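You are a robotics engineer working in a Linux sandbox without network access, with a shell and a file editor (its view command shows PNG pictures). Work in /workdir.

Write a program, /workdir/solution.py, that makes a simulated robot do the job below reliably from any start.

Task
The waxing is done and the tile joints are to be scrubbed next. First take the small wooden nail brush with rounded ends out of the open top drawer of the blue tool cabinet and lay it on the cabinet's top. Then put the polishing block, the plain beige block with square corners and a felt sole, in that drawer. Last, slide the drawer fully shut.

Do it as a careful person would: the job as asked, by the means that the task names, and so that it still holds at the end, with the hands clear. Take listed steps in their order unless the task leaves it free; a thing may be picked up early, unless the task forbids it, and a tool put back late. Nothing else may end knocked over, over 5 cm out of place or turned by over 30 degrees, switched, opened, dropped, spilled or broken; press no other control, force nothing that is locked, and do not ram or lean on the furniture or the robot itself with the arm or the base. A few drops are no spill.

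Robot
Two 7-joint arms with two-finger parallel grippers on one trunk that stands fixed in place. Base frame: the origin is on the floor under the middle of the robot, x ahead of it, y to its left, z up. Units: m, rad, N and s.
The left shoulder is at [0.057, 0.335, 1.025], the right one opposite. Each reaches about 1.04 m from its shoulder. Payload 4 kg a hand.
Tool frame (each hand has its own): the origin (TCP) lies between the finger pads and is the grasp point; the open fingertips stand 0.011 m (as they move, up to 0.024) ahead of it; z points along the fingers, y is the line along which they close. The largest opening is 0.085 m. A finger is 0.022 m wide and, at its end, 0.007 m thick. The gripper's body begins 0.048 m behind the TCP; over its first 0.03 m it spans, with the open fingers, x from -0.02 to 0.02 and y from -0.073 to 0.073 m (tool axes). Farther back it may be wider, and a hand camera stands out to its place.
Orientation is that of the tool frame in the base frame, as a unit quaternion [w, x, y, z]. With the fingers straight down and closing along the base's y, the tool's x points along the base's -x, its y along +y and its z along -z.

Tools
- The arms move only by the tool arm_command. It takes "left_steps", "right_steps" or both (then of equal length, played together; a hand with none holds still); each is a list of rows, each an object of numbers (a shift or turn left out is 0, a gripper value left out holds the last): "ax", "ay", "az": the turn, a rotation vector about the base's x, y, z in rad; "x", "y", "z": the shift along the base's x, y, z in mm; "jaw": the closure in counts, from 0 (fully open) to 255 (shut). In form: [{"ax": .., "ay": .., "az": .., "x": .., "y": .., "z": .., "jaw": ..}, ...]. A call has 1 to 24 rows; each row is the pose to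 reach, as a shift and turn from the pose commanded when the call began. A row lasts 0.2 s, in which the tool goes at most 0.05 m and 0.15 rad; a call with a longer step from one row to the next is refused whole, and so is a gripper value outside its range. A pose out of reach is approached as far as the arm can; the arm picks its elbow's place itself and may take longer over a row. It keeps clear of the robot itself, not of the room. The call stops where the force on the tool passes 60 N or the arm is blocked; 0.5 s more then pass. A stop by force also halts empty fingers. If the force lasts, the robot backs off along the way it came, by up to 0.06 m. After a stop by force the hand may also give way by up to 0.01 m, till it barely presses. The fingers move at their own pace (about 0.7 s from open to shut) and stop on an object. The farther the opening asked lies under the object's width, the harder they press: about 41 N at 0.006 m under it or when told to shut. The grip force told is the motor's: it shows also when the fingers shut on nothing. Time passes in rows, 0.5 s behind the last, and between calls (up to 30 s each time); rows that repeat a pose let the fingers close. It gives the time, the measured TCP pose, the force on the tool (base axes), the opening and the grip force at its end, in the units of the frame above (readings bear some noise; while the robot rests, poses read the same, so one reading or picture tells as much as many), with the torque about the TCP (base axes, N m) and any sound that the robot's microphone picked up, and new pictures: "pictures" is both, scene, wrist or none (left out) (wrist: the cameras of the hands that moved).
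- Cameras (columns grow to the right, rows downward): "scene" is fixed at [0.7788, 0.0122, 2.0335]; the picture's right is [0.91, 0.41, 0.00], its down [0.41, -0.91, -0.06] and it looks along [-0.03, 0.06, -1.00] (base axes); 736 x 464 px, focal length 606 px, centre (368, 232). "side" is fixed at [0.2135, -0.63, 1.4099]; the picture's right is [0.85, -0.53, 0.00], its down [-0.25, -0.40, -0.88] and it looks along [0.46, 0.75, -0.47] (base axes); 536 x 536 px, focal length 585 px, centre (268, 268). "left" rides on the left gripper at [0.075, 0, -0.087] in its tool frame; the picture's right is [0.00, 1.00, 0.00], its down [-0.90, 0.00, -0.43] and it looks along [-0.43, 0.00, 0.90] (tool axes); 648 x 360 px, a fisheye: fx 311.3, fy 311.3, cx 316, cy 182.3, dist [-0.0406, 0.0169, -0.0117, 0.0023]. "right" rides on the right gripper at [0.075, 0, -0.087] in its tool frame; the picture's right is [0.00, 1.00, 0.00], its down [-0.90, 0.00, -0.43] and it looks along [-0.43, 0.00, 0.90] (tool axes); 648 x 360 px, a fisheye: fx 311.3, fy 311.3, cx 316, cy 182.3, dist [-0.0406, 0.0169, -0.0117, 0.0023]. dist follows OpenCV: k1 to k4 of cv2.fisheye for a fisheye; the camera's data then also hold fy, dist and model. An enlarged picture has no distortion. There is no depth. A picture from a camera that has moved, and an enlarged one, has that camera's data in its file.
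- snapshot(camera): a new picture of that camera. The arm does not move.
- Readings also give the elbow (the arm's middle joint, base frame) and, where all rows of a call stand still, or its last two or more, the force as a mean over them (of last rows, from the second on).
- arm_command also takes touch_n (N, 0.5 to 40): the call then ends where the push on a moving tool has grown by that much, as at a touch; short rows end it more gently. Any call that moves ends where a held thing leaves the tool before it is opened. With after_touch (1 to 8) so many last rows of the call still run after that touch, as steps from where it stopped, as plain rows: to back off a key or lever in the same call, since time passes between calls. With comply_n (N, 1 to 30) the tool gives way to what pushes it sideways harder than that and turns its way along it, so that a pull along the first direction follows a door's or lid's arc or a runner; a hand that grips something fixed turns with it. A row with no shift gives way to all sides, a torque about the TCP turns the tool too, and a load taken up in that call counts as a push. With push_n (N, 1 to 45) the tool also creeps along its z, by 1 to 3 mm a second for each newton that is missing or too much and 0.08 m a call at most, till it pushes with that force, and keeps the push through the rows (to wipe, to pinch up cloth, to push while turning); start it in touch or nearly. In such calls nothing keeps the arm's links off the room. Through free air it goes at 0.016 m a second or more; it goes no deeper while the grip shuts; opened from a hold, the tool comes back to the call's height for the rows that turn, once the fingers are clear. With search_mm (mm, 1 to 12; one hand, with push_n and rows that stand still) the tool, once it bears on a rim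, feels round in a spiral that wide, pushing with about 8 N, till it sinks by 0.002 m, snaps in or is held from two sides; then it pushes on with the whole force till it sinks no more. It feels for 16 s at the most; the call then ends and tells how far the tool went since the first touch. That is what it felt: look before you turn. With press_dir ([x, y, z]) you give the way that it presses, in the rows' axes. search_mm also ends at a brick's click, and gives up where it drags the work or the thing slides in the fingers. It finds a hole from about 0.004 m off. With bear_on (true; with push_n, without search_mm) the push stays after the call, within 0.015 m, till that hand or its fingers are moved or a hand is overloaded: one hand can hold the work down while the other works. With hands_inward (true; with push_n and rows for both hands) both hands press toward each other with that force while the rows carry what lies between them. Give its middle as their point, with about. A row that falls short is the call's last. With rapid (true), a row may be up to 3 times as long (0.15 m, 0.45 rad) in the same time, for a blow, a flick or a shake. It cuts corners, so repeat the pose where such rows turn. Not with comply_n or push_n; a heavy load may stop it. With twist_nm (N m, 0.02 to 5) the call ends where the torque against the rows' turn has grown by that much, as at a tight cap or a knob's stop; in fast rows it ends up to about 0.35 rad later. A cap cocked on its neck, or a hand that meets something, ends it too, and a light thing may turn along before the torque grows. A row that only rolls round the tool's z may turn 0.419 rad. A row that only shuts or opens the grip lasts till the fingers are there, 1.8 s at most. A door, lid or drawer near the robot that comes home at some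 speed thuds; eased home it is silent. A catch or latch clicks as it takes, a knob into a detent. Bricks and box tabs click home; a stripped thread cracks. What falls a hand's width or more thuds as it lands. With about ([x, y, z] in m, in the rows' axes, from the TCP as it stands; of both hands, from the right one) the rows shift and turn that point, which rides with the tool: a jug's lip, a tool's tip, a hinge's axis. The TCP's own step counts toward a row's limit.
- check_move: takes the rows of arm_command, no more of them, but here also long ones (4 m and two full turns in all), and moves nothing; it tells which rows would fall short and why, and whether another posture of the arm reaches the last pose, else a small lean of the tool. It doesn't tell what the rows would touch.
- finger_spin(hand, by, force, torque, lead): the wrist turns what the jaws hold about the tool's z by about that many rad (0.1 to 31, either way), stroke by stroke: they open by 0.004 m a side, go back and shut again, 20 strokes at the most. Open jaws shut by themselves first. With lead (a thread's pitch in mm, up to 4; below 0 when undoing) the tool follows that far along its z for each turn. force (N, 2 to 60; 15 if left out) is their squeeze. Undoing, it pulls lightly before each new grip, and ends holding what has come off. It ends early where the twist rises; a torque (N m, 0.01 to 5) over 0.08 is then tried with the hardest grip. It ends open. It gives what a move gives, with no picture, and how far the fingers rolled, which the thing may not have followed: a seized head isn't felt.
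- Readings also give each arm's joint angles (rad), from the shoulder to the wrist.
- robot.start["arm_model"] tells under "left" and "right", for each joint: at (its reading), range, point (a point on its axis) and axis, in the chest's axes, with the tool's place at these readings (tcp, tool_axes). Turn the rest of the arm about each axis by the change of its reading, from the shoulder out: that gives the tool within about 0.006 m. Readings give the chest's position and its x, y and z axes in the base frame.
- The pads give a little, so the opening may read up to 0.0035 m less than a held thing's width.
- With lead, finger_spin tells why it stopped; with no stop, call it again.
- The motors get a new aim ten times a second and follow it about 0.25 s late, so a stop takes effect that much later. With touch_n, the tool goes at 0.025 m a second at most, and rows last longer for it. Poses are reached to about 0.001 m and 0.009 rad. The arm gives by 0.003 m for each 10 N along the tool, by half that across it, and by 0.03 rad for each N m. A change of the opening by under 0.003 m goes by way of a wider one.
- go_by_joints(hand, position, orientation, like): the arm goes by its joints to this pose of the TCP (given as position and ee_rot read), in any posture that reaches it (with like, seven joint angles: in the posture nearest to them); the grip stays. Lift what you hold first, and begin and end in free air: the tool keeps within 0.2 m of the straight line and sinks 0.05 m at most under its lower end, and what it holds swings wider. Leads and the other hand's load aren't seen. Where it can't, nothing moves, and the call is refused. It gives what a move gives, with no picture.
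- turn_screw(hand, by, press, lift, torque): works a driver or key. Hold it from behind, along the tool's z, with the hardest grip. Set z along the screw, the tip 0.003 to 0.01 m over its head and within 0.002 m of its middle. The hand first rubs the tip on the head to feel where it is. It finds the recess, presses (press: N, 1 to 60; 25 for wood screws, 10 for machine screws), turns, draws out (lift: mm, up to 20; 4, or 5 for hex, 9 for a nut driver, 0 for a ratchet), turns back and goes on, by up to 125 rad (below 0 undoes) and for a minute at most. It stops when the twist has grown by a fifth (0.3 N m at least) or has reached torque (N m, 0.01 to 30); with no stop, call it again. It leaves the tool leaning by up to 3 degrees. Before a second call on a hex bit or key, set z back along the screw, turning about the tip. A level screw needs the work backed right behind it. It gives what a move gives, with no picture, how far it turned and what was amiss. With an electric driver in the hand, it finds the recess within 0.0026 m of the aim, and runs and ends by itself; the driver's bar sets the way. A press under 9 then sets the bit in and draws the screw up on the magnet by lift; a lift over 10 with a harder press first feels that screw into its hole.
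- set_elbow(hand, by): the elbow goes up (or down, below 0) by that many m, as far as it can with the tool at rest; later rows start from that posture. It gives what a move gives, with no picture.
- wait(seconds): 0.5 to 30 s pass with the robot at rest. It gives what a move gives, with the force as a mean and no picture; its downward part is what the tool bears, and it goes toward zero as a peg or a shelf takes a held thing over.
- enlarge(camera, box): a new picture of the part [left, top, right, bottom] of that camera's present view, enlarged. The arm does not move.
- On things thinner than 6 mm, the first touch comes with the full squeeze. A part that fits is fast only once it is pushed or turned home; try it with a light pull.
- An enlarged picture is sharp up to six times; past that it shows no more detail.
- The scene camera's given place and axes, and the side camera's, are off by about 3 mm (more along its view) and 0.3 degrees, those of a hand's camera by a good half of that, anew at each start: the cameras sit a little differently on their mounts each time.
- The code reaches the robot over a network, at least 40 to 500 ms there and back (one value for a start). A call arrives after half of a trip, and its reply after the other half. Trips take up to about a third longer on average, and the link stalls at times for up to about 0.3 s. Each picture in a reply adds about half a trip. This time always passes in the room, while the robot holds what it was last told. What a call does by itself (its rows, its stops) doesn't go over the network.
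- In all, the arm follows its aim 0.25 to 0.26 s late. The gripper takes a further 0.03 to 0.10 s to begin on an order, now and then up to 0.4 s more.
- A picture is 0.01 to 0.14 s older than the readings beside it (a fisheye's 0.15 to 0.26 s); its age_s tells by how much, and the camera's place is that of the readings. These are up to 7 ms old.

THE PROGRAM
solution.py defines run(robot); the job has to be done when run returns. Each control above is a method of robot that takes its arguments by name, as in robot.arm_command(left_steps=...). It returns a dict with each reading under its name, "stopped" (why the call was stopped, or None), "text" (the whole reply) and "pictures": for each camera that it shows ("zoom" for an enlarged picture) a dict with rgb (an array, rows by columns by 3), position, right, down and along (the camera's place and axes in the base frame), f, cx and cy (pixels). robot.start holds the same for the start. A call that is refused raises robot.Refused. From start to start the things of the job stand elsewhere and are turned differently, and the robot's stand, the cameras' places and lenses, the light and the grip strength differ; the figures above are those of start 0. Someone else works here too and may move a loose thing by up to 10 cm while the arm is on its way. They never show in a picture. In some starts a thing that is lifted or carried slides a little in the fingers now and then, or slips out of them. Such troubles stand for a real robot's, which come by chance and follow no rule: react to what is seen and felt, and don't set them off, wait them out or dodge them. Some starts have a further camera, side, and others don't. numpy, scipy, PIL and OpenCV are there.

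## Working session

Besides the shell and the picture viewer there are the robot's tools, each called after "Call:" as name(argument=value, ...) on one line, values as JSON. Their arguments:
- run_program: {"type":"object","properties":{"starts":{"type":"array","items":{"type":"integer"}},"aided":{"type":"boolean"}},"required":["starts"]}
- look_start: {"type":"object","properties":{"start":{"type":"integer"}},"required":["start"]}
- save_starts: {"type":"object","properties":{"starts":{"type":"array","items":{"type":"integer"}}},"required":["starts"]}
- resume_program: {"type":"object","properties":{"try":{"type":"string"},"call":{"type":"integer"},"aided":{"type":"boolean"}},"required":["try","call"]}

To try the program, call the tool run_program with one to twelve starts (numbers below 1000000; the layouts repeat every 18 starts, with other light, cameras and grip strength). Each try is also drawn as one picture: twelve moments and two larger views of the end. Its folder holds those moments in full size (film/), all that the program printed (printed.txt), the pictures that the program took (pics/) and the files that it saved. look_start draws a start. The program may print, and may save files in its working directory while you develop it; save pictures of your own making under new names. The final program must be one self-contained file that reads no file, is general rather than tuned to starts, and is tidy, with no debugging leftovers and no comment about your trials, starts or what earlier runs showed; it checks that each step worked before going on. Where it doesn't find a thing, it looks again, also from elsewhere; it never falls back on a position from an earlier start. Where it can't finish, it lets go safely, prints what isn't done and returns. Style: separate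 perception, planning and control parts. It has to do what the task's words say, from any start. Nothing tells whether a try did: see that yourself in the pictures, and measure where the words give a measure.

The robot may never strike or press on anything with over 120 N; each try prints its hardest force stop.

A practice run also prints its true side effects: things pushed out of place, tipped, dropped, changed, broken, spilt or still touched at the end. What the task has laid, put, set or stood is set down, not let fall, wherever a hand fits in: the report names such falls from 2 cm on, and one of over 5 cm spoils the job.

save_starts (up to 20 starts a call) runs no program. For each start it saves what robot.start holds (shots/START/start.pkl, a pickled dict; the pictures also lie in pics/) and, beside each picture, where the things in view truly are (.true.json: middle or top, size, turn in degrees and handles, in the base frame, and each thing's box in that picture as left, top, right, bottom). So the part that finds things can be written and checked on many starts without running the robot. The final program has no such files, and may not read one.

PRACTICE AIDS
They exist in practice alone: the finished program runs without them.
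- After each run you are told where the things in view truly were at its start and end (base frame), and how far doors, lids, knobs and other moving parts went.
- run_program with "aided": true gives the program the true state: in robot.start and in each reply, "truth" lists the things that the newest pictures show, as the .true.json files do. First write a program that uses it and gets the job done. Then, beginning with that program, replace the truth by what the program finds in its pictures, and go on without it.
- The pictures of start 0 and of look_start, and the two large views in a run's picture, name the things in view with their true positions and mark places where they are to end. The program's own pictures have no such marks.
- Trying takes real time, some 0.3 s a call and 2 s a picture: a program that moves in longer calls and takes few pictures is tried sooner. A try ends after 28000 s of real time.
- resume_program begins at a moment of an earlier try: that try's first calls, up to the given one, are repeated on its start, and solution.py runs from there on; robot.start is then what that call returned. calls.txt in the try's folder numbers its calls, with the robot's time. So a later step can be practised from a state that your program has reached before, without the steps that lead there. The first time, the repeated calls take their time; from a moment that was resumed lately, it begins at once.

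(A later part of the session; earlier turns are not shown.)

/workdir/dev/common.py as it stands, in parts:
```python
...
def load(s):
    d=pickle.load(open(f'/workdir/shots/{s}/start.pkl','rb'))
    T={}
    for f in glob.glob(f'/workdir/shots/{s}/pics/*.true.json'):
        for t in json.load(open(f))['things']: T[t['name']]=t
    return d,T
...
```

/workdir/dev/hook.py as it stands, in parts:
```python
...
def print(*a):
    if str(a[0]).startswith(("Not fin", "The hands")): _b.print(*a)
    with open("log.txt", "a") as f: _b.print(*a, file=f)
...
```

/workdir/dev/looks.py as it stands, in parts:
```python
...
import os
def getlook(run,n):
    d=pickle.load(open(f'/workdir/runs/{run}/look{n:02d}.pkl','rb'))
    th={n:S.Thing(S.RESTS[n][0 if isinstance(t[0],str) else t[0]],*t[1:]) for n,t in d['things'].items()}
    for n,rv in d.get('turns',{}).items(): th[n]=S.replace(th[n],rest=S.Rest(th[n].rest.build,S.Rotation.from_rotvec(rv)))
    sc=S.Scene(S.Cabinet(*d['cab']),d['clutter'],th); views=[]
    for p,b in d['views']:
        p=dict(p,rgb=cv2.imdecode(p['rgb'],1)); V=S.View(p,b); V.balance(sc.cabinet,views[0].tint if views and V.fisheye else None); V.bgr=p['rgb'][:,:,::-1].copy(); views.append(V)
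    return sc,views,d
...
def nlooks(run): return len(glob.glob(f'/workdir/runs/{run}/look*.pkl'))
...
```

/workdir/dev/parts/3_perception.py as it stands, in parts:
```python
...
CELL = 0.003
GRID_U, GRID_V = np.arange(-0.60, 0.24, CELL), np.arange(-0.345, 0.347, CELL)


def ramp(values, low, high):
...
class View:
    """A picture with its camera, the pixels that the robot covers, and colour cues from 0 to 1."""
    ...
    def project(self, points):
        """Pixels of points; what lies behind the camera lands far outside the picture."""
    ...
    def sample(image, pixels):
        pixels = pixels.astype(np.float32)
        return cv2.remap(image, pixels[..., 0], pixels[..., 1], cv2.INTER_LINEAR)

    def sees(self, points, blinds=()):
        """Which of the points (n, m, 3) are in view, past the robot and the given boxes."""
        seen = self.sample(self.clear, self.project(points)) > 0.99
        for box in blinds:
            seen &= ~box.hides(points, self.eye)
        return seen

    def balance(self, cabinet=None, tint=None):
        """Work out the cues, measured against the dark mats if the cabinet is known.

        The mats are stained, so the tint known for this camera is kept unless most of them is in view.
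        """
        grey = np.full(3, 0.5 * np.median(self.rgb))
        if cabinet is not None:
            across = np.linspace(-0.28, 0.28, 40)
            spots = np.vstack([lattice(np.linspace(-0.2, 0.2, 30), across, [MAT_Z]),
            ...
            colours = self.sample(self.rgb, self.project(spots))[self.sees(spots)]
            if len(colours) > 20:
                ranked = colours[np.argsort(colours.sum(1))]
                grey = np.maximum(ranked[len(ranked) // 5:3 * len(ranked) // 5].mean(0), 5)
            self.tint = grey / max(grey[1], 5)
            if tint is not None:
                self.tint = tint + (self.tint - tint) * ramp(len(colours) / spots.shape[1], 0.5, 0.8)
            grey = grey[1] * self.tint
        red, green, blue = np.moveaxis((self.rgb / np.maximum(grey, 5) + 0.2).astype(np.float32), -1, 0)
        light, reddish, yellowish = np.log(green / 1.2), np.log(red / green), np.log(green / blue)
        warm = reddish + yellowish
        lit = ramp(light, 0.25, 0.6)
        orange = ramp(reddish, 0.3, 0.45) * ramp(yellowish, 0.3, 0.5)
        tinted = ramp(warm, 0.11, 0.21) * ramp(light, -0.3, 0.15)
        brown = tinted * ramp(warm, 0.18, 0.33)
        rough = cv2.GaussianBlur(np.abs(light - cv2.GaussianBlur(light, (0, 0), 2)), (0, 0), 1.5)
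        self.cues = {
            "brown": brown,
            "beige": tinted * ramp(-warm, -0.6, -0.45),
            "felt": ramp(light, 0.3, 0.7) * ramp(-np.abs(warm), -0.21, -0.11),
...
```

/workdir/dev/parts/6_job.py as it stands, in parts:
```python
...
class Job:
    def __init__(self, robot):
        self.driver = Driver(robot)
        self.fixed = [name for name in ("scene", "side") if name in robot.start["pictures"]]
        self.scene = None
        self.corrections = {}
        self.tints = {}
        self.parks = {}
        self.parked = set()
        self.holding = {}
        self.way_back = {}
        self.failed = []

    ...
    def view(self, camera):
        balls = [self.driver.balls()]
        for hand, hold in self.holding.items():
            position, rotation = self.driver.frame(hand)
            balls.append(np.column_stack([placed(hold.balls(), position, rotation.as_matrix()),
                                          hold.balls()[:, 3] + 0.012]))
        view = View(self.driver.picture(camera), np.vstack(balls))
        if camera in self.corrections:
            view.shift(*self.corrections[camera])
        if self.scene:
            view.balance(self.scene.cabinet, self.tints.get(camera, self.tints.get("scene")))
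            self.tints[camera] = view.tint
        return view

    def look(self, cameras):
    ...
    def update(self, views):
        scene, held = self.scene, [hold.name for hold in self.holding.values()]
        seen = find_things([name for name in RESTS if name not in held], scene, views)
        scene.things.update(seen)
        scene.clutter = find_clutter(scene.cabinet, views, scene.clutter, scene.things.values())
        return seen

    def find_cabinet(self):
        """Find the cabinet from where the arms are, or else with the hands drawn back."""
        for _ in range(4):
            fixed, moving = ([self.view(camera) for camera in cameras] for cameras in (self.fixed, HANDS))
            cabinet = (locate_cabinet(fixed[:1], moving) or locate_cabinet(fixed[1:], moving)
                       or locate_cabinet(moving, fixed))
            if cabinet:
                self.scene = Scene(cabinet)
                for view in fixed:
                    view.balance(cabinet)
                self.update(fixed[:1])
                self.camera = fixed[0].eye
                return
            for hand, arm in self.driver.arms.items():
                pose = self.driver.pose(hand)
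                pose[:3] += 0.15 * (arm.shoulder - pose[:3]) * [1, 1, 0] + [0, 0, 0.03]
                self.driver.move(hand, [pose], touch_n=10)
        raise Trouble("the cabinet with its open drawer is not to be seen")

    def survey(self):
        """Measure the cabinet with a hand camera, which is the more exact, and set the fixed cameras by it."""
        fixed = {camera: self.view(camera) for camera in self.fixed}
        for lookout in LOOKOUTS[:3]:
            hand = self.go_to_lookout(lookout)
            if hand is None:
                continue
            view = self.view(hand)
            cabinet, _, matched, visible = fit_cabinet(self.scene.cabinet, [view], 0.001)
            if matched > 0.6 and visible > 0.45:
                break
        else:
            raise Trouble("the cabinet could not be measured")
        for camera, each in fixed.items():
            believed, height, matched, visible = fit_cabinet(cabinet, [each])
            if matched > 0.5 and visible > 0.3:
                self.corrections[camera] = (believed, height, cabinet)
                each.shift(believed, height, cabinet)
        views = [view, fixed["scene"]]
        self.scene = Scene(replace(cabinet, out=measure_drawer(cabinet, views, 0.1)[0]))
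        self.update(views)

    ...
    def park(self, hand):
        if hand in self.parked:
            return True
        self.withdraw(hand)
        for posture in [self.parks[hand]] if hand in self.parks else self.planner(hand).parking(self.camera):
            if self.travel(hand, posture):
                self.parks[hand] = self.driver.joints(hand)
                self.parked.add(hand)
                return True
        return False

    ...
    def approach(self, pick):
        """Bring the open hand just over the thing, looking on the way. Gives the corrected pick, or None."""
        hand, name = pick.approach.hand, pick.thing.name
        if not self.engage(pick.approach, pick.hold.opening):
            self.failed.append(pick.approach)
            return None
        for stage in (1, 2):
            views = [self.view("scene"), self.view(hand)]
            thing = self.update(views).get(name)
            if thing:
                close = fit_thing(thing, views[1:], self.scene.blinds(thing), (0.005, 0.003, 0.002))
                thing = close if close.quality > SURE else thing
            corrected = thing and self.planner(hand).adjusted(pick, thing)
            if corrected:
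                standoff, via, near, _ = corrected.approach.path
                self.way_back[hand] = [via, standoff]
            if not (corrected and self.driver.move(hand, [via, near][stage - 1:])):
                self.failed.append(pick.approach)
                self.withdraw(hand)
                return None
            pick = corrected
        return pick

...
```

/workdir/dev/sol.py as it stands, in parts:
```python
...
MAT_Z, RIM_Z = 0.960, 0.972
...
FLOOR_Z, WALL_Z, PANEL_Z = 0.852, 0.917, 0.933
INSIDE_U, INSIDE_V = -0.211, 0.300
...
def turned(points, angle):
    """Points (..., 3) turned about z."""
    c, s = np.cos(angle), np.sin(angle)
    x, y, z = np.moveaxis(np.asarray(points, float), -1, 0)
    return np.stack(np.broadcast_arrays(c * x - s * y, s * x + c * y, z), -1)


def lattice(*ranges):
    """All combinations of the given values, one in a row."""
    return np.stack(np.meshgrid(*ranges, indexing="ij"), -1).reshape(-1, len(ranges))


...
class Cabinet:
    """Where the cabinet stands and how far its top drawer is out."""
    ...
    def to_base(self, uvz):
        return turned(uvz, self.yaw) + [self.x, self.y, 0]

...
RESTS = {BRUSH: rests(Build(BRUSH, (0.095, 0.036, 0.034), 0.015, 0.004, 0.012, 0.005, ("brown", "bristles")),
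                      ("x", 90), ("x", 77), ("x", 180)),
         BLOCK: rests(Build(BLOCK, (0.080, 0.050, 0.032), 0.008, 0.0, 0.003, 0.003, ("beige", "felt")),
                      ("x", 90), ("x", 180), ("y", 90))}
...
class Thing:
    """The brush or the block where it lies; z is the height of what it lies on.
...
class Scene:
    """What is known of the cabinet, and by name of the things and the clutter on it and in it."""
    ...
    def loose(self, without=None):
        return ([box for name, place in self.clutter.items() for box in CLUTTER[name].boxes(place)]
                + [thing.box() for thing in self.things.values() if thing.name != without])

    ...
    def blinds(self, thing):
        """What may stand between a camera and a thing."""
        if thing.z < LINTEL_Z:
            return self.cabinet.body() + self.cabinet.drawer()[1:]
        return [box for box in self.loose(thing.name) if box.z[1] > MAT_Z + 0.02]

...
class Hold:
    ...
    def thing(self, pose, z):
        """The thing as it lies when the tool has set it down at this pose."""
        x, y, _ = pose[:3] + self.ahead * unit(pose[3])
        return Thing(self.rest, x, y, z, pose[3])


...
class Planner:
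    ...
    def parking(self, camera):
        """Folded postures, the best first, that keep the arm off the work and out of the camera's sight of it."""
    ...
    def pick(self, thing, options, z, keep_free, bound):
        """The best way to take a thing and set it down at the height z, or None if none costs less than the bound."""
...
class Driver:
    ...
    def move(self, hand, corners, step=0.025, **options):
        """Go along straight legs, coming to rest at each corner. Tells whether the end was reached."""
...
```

View /workdir/dev/m0.png

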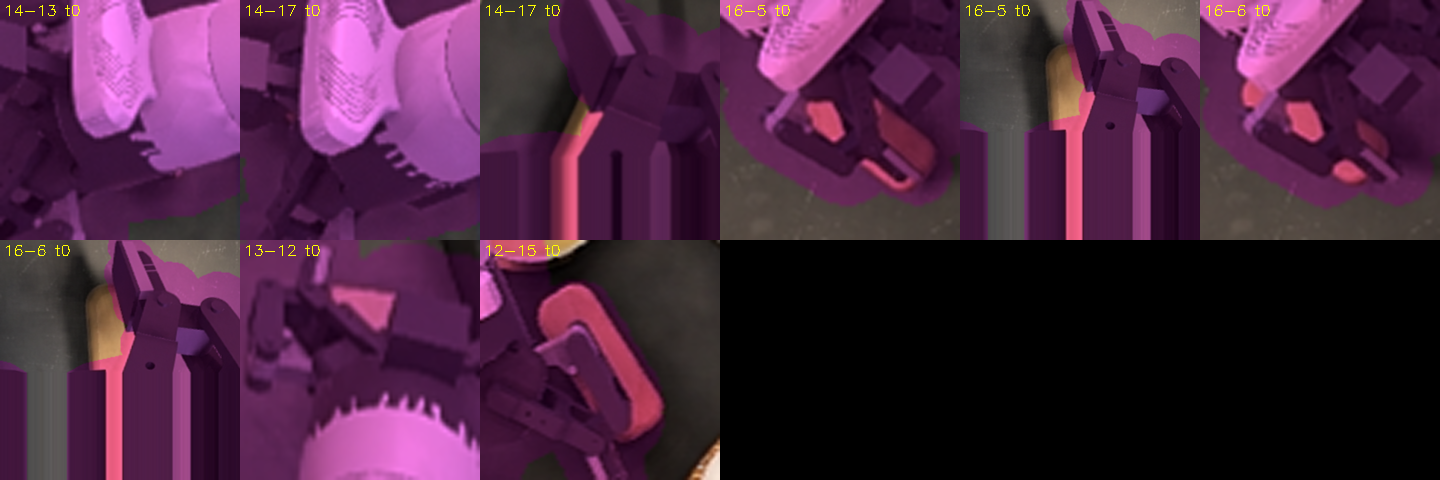

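```bash
cd /workdir; export OMP_NUM_THREADS=1; cat > dev/t_col4.py <<'EOF'
from looks import *
import multiprocessing as mp
np.set_printoptions(precision=2,suppress=True,linewidth=200)
def blockw(V,sc,d):
    g=d['truth'].get('felt polishing block')
    if not g or g['tilt']>3 or S.BLOCK in d['holding']: return None
    t=S.Thing(S.RESTS[S.BLOCK][0],*g['centre'][:2],.852 if g['centre'][2]<.93 else .96,np.radians(g['yaw']))
    pts=(t.foot+S.turned(S.lattice(np.linspace(-.3,.3,5),(-.2,0,.2),[1])*t.rest.size,t.yaw))[None]; ok=V.sees(pts,sc.blinds(t))[0]
    if ok.sum()>=8:
        c=np.median(V.sample(V.rgb,V.project(pts))[0][ok],0); return np.log(c[0]/c[2]),c[1]
def one(run):
    ref=None; out={}; sw=[]
    for n in range(2,min(24,nlooks(run)+1)):
        sc,views,d=getlook(run,n)
        spots=sc.cabinet.to_base(S.lattice(np.linspace(-.2,.2,30),np.linspace(-.28,.28,40),[.96]))[None]
        for V in views:
            if not V.fisheye and V.rgb.shape[1]>600:
                if ref is None: ref=V
                b=blockw(V,sc,d)
                if b: sw.append(b[0])
        for V in views:
            if not V.fisheye: continue
            h='L' if np.linalg.norm(V.eye-d['reading']['left_position'])<.15 else 'R'
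            ok=V.sees(spots,sc.loose())[0]&ref.sees(spots,sc.loose())[0]
            a,b=V.sample(V.rgb,V.project(spots))[0][ok],ref.sample(ref.rgb,ref.project(spots))[0][ok]
            e=out.setdefault(h,[[],[]])
            if ok.sum()>60: e[0].append(np.median(np.log(a[:,0]/a[:,2])-np.log(b[:,0]/b[:,2])))
            w=blockw(V,sc,d)
            if w: e[1].append(w[0])
    return run,np.median(sw),out
if __name__=='__main__':
    runs=[os.path.basename(p) for a in sys.argv[1:] for p in sorted(glob.glob('/workdir/runs/'+a))]
    for run,sw,out in mp.Pool(2).imap(one,runs):
        print(run[-8:],f'{sw:.2f}',' | '.join(f'{h} est {np.percentile(e[0],[0,50,100]) if e[0] else None} true {np.percentile(e[1],[0,50,100])-sw if e[1] else None}' for h,e in sorted(out.items())))
EOF
python dev/t_col4.py '009*' '014*' '015*'; python dev/t_dbg.py 014_start2:17:p:0 014_start2:19:p:0 014_start2:20:p:0 014_start8:12:p:0
```

```text
9_start1 0.60 L est [-0.02 -0.01 -0.01] true None | R est [-0.04 -0.03 -0.03] true [-0.05 -0.05 -0.04]
9_start2 0.59 R est [-0.07 -0.07 -0.06] true [-0.1  -0.09 -0.09]
9_start3 0.50 L est [-0.02 -0.02 -0.01] true [0.01 0.01 0.01] | R est [0.07 0.08 0.09] true [0.08 0.1  0.11]
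9_start5 0.59 L est [-0.03 -0.01 -0.01] true None | R est [-0.04 -0.03 -0.03] true [-0.05 -0.04  0.03]
9_start6 0.51 L est [-0.01 -0.    0.02] true [-0.07 -0.01  0.01] | R est [0.05 0.05 0.05] true [-0.  0.  0.]
9_start7 0.44 L est [0.03 0.03 0.03] true [0.02 0.02 0.02] | R est [0.06 0.07 0.08] true [0.05 0.06 0.1 ]
9_start8 0.55 L est [-0.03 -0.02 -0.01] true None | R est [-0.17 -0.16 -0.15] true [-0.16 -0.16 -0.13]
9_start9 0.43 L est [0.03 0.04 0.04] true [0.02 0.02 0.03] | R est [0.21 0.22 0.22] true [0.15 0.16 0.17]
4_start1 0.60 L est [-0.03 -0.02 -0.01] true [-0.04 -0.04 -0.04] | R est [-0.05 -0.04 -0.03] true [-0.05 -0.03 -0.01]
4_start2 0.59 L est [-0.14 -0.14 -0.14] true [-0.16 -0.13 -0.12] | R est [-0.09 -0.08 -0.07] true [-0.3  -0.12 -0.09]
4_start3 0.50 L est [-0.02 -0.02 -0.01] true [-0.03  0.01  0.03] | R est [0.08 0.09 0.09] true [0.09 0.09 0.09]
4_start8 0.55 L est [-0.03 -0.02 -0.02] true None | R est [-0.17 -0.16 -0.15] true [-0.17 -0.16 -0.1 ]
_start10 0.45 L est [0.11 0.11 0.12] true [0.06 0.07 0.07] | R est [0.1  0.11 0.12] true [0.04 0.07 0.1 ]
_start11 0.58 L est [-0.07 -0.06 -0.04] true [-0.05 -0.03 -0.02] | R est [-0.05 -0.05 -0.04] true [-0.05 -0.05 -0.05]
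_start12 0.55 L est [-0.03  0.    0.02] true [-0.01  0.    0.01] | R est [-0.03 -0.03 -0.02] true [-0.04 -0.04 -0.04]
_start13 0.47 L est [-0.08 -0.08 -0.07] true [-0.07 -0.07 -0.05] | R est [-0.19 -0.19 -0.19] true [-0.17 -0.17 -0.17]
_start14 0.42 L est [0.03 0.03 0.05] true [-0.03  0.03  0.04] | R est [-0.03 -0.03 -0.03] true [-0.04 -0.04 -0.03]
_start15 0.52 L est [0.04 0.05 0.07] true [-0.01  0.03  0.05]
_start16 0.58 L est [-0.1  -0.09 -0.08] true [-0.1  -0.1  -0.09] | R est [0.06 0.06 0.06] true [0.03 0.03 0.03]
_start17 0.58 L est [-0.04 -0.04 -0.04] true [-0.07 -0.06 -0.06] | R est [-0.11 -0.04 -0.02] true [-0.12 -0.03 -0.  ]
014_start2:17:p:0 joint [-1.7  -1.86] 0.4 0.0 | [0. 0.] 0.0 0.0 col 0.00 | [-1.7  -1.86] 0.4 0.0 col 0.03 | 
014_start2:19:p:0 joint [-1.79 -1.85] 1.3 0.0 | [-2.73 -1.42] 0.5 0.04 col 0.47 | [-1.03 -1.91] 0.3 0.0 col 0.28 | 
014_start2:20:p:0 joint [-0.64 -1.36] 0.4 0.43 | [0. 0.] 0.0 0.0 col 0.00 | [-0.64 -1.36] 0.4 0.43 col 0.54 | 
014_start8:12:p:0 joint [-2.81  0.08] -0.0 0.65 | [-2.84  0.08] -0.0 1.0 col 0.96 | [-2.22 -0.1 ] -0.3 0.3 col 0.46 | 
```

View /workdir/dev/m0.png

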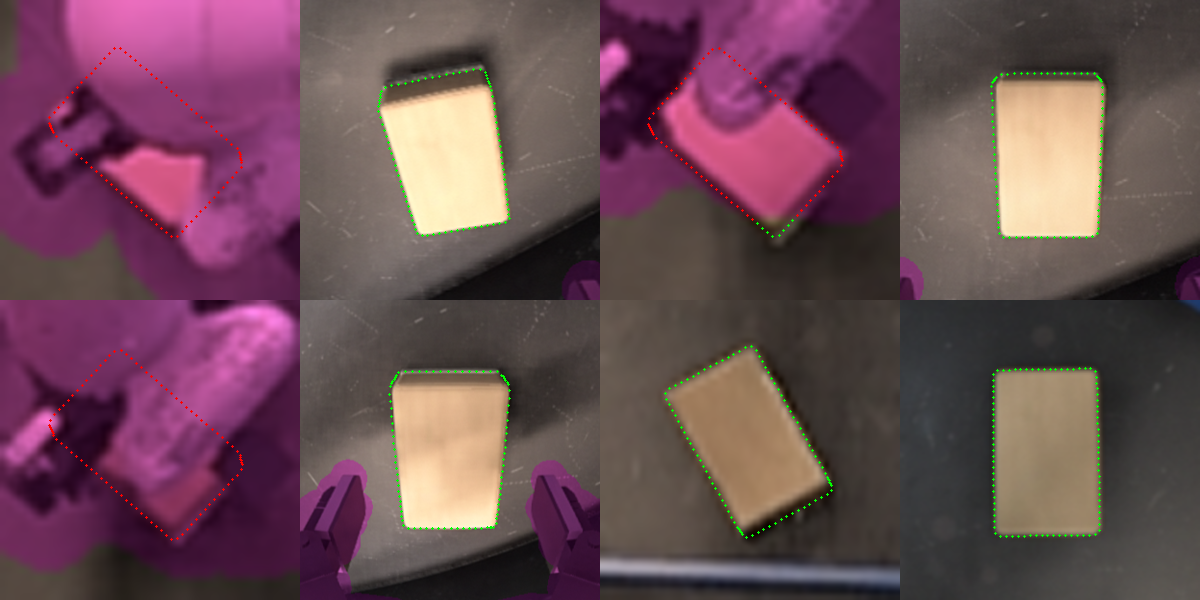

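```bash
cd /workdir; python - <<'EOF'
def sub(s,a,b,n=1):
    assert s.count(a)>=1, a
    return s.replace(a,b) if n==0 else s.replace(a,b,n)
p='dev/parts/3_perception.py'; s=open(p).read()
a=s.index('    def balance(self, cabinet=None, tint=None):'); b=s.index('        red, green, blue = np.moveaxis(')
s=s[:a]+'''    def colours(self, points):
        return np.maximum(self.sample(self.rgb, self.project(points)), 5)

    def tint_beside(self, other, scene):
        """This camera's tint, from that of another view and the spots of the mat that both show, and their number."""
        spots = scene.cabinet.to_base(MAT_SPOTS)[None]
        shared = self.sees(spots, scene.loose()) & other.sees(spots, scene.loose())
        if shared.sum() < 40:
            return 0, other.tint
        ratios = (self.colours(spots) / other.colours(spots))[shared]
        return shared.sum(), other.tint * np.median(ratios / ratios[:, 1:2], 0)

    def balance(self, cabinet=None, tint=None):
        """Work out the cues, measured against the dark mats if the cabinet is known, which also tell the tint."""
        grey = np.full(3, max(5, 0.5 * np.median(self.rgb)))
        if cabinet is not None:
            floor = lattice(np.linspace(INSIDE_U - cabinet.out + 0.03, -0.2, 10), MAT_SPOTS[:40, 1], [FLOOR_Z])
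            spots = cabinet.to_base(np.vstack([MAT_SPOTS, floor]))[None]
            colours = self.colours(spots)[self.sees(spots)]
            if len(colours) > 20:
                ranked = colours[np.argsort(colours.sum(1))]
                grey = ranked[len(ranked) // 5:3 * len(ranked) // 5].mean(0)
        self.tint = grey / grey[1] if tint is None else tint
'''+s[b:]
s=sub(s,"(self.rgb / np.maximum(grey, 5) + 0.2)","(self.rgb / (grey[1] * self.tint) + 0.2)")
s=sub(s,'''        warm = reddish + yellowish
''','''        glaring = self.rgb[..., 0] > 245
        warm = yellowish + np.where(glaring, np.maximum(reddish, 0.7 * yellowish), reddish)
''')
s=sub(s,'''GRID_U, GRID_V = np.arange(-0.60, 0.24, CELL), np.arange(-0.345, 0.347, CELL)
''','''GRID_U, GRID_V = np.arange(-0.60, 0.24, CELL), np.arange(-0.345, 0.347, CELL)
MAT_SPOTS = lattice(np.linspace(-0.2, 0.2, 30), np.linspace(-0.28, 0.28, 40), [MAT_Z])
''')
open(p,'w').write(s)

p='dev/parts/6_job.py'; s=open(p).read()
s=sub(s,'''        if self.scene:
            view.balance(self.scene.cabinet, self.tints.get(camera, self.tints.get("scene")))
            self.tints[camera] = view.tint
        return view
''','''        if self.overview:
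            self.tints[camera] = max(view.tint_beside(self.overview, self.scene), self.tints.get(camera, (-1, None)),
                                     key=lambda each: each[0])
            view.balance(self.scene.cabinet, self.tints[camera][1])
        return view
''')
s=sub(s,'''        self.corrections = {}
''','''        self.overview = None
        self.corrections = {}
''')
s=sub(s,'''                self.update(fixed[:1])
                self.camera = fixed[0].eye
''','''                self.update(fixed[:1])
                self.overview = fixed[0]
''')
s=sub(s,"parking(self.camera)","parking(self.overview.eye)")
s=sub(s,'''        fixed = {camera: self.view(camera) for camera in self.fixed}
        for lookout''','''        fixed = {camera: self.view(camera) for camera in self.fixed}
        self.overview, self.tints = fixed["scene"], {}
        self.overview.balance(self.scene.cabinet)
        for lookout''')
s=sub(s,'''            if not (corrected and self.driver.move(hand, [via, near][stage - 1:])):
                self.failed.append(pick.approach)
''','''            if not (corrected and self.driver.move(hand, [via, near][stage - 1:])):
                if not thing or np.linalg.norm(thing.foot - pick.thing.foot) < 0.008:
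                    self.failed.append(pick.approach)
''')
open(p,'w').write(s)

p='dev/looks.py'; s=open(p).read()
s=sub(s,"V.balance(sc.cabinet,views[0].tint if views and V.fisheye else None);","V.balance(sc.cabinet,tint_for(run,n,V,sc,d));")
s=sub(s,"def getlook(run,n):",'''_OV={}
def cam_of(V,d): return ('left' if np.linalg.norm(V.eye-d['reading']['left_position'])<.15 else 'right') if V.fisheye else V.rgb.shape[1]
def tint_for(run,n,V,sc,d):
    if n<2: return None
    if run not in _OV:
        T={}; ov=None
        for k in range(2,min(nlooks(run),16)+1):
            e=pickle.load(open(f'/workdir/runs/{run}/look{k:02d}.pkl','rb')); s2=S.Scene(S.Cabinet(*e['cab']),e['clutter'])
            vs=[S.View(dict(p,rgb=cv2.imdecode(p['rgb'],1)),b) for p,b in e['views']]
            if ov is None: ov=[v for v in vs if not v.fisheye][0]; ov.balance(s2.cabinet)
            for v in vs: c=cam_of(v,e); T[c]=max(v.tint_beside(ov,s2),T.get(c,(-1,None)),key=lambda x:x[0])
        _OV[run]=T,ov
    T,ov=_OV[run]
    return T.get(cam_of(V,d),V.tint_beside(ov,sc))[1]
def getlook(run,n):''')
open(p,'w').write(s)
EOF
sh dev/build.sh dev; export OMP_NUM_THREADS=1; time python dev/t_looks.py '009*' '010*' '014*' '015*' | tail -50
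```

```text
009_start2 7 2 nail tilt 90 z 0.87 none
009_start2 8 2 nail tilt 90 z 0.87 none
009_start2 9 1 nail tilt 90 z 0.87 none
009_start2 10 1 nail tilt 90 z 0.87 none
010_start4 6 2 nail tilt 180 z 0.869 r0 q0.89 (0.0 -4.6 0.3)
010_start4 7 2 nail tilt 180 z 0.869 r0 q0.89 (-0.1 -4.5 0.3)
010_start4 8 2 nail tilt 180 z 0.869 r0 q1.00 (-3.4 -1.2 0.4)
010_start6 13 2 nail tilt 180 z 0.869 r0 q0.97 (0.1 -4.9 -0.5)
010_start6 17 2 nail tilt 180 z 0.869 r0 q0.92 (0.5 -5.7 -1.6)
010_start6 22 2 nail tilt 90 z 0.87 none
010_start6 23 2 nail tilt 90 z 0.87 nonemultiprocessing.pool.RemoteTraceback: 
"""
Traceback (most recent call last):
  File "/workdir/dev/t_looks.py", line 5, in one
    run,n=a; sc,views,d=getlook(run,n); t=time.time(); names=[k for k in S.RESTS if k not in d['holding']]
                        ~~~~~~~^^^^^^^
  File "/workdir/dev/looks.py", line 23, in getlook
    p=dict(p,rgb=cv2.imdecode(p['rgb'],1)); V=S.View(p,b); V.balance(sc.cabinet,tint_for(run,n,V,sc,d)); V.bgr=p['rgb'][:,:,::-1].copy(); views.append(V)
                                                                                ~~~~~~~~^^^^^^^^^^^^^^
  File "/workdir/dev/looks.py", line 6, in tint_for
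    if n<2: return None
       ^^^
TypeError: '<' not supported between instances of 'str' and 'int'
"""

The above exception was the direct cause of the following exception:

Traceback (most recent call last):
  File "/workdir/dev/t_looks.py", line 17, in <module>
    for run,n,nv,out,t in mp.Pool(2).imap(one,jobs):
                          ~~~~~~~~~~~~~~~^^^^^^^^^^
TypeError: '<' not supported between instances of 'str' and 'int'

real	1m9.338s
user	2m12.168s
sys	0m1.507s
```

```bash
cd /workdir; ls; ls dev dev/parts; wc -l dev/parts/*; cat dev/looks.py
```

```text
dev
pics
runs
shots
solution.py
start0
dev:
avg.py
brief.sh
build.sh
colours.py
common.py
crop.py
geo.py
grip.py
hook.py
kin0.py
looks.py
m0.png
m2.png
mkscenes.py
montage.py
out.txt
ov2.py
overview.py
parts
parts_v1
parts_v2
probe_base.py
probe_drop.py
scenes.pkl
sol.py
t_bottle.py
t_col.py
t_col2.py
t_col3.py
t_col4.py
t_dbg.py
t_dims.py
t_front.py
t_hb.py
t_kin.py
t_looks.py
t_mc.py
t_nudge.py
t_perc.py
t_plan.py
t_r17.py
t_right.py
t_side.py
t_x.py

dev/parts:
1_shapes.py
2_body.py
3_perception.py
4_planning.py
5_control.py
6_job.py
   309 dev/parts/1_shapes.py
   167 dev/parts/2_body.py
   492 dev/parts/3_perception.py
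   648 dev/parts/4_planning.py
   105 dev/parts/5_control.py
   425 dev/parts/6_job.py
  2146 total
from t_perc import *
import os
_OV={}
def cam_of(V,d): return ('left' if np.linalg.norm(V.eye-d['reading']['left_position'])<.15 else 'right') if V.fisheye else V.rgb.shape[1]
def tint_for(run,n,V,sc,d):
    if n<2: return None
    if run not in _OV:
        T={}; ov=None
        for k in range(2,min(nlooks(run),16)+1):
            e=pickle.load(open(f'/workdir/runs/{run}/look{k:02d}.pkl','rb')); s2=S.Scene(S.Cabinet(*e['cab']),e['clutter'])
            vs=[S.View(dict(p,rgb=cv2.imdecode(p['rgb'],1)),b) for p,b in e['views']]
            if ov is None: ov=[v for v in vs if not v.fisheye][0]; ov.balance(s2.cabinet)
            for v in vs: c=cam_of(v,e); T[c]=max(v.tint_beside(ov,s2),T.get(c,(-1,None)),key=lambda x:x[0])
        _OV[run]=T,ov
    T,ov=_OV[run]
    return T.get(cam_of(V,d),V.tint_beside(ov,sc))[1]
def getlook(run,n):
    d=pickle.load(open(f'/workdir/runs/{run}/look{n:02d}.pkl','rb'))
    th={n:S.Thing(S.RESTS[n][0 if isinstance(t[0],str) else t[0]],*t[1:]) for n,t in d['things'].items()}
    for n,rv in d.get('turns',{}).items(): th[n]=S.replace(th[n],rest=S.Rest(th[n].rest.build,S.Rotation.from_rotvec(rv)))
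    sc=S.Scene(S.Cabinet(*d['cab']),d['clutter'],th); views=[]
    for p,b in d['views']:
        p=dict(p,rgb=cv2.imdecode(p['rgb'],1)); V=S.View(p,b); V.balance(sc.cabinet,tint_for(run,n,V,sc,d)); V.bgr=p['rgb'][:,:,::-1].copy(); views.append(V)
    return sc,views,d
def ri(t): return int(np.argmin([abs(r.up[2]-t.rest.up[2])+abs(r.size[2]-t.rest.size[2])*50 for r in S.RESTS[t.name]]))
def nlooks(run): return len(glob.glob(f'/workdir/runs/{run}/look*.pkl'))
def shown(V,boxes=(),mask=True):
    im=V.bgr.copy()
    if mask: im[V.clear<.5]=(im[V.clear<.5]*[1,.6,1]+[25,0,25]).clip(0,255)
    for b in boxes: draw(im,V,b)
    return im
if __name__=='__main__':
    ims=[]
    for n in sys.argv[2:]:
        sc,views,d=getlook(sys.argv[1],int(n))
        for V in views:
            im=shown(V,sc.loose()); cv2.putText(im,n,(5,20),0,.7,(0,255,255),2); ims.append(im)
    tile(ims,2,'dev/m0.png')
```

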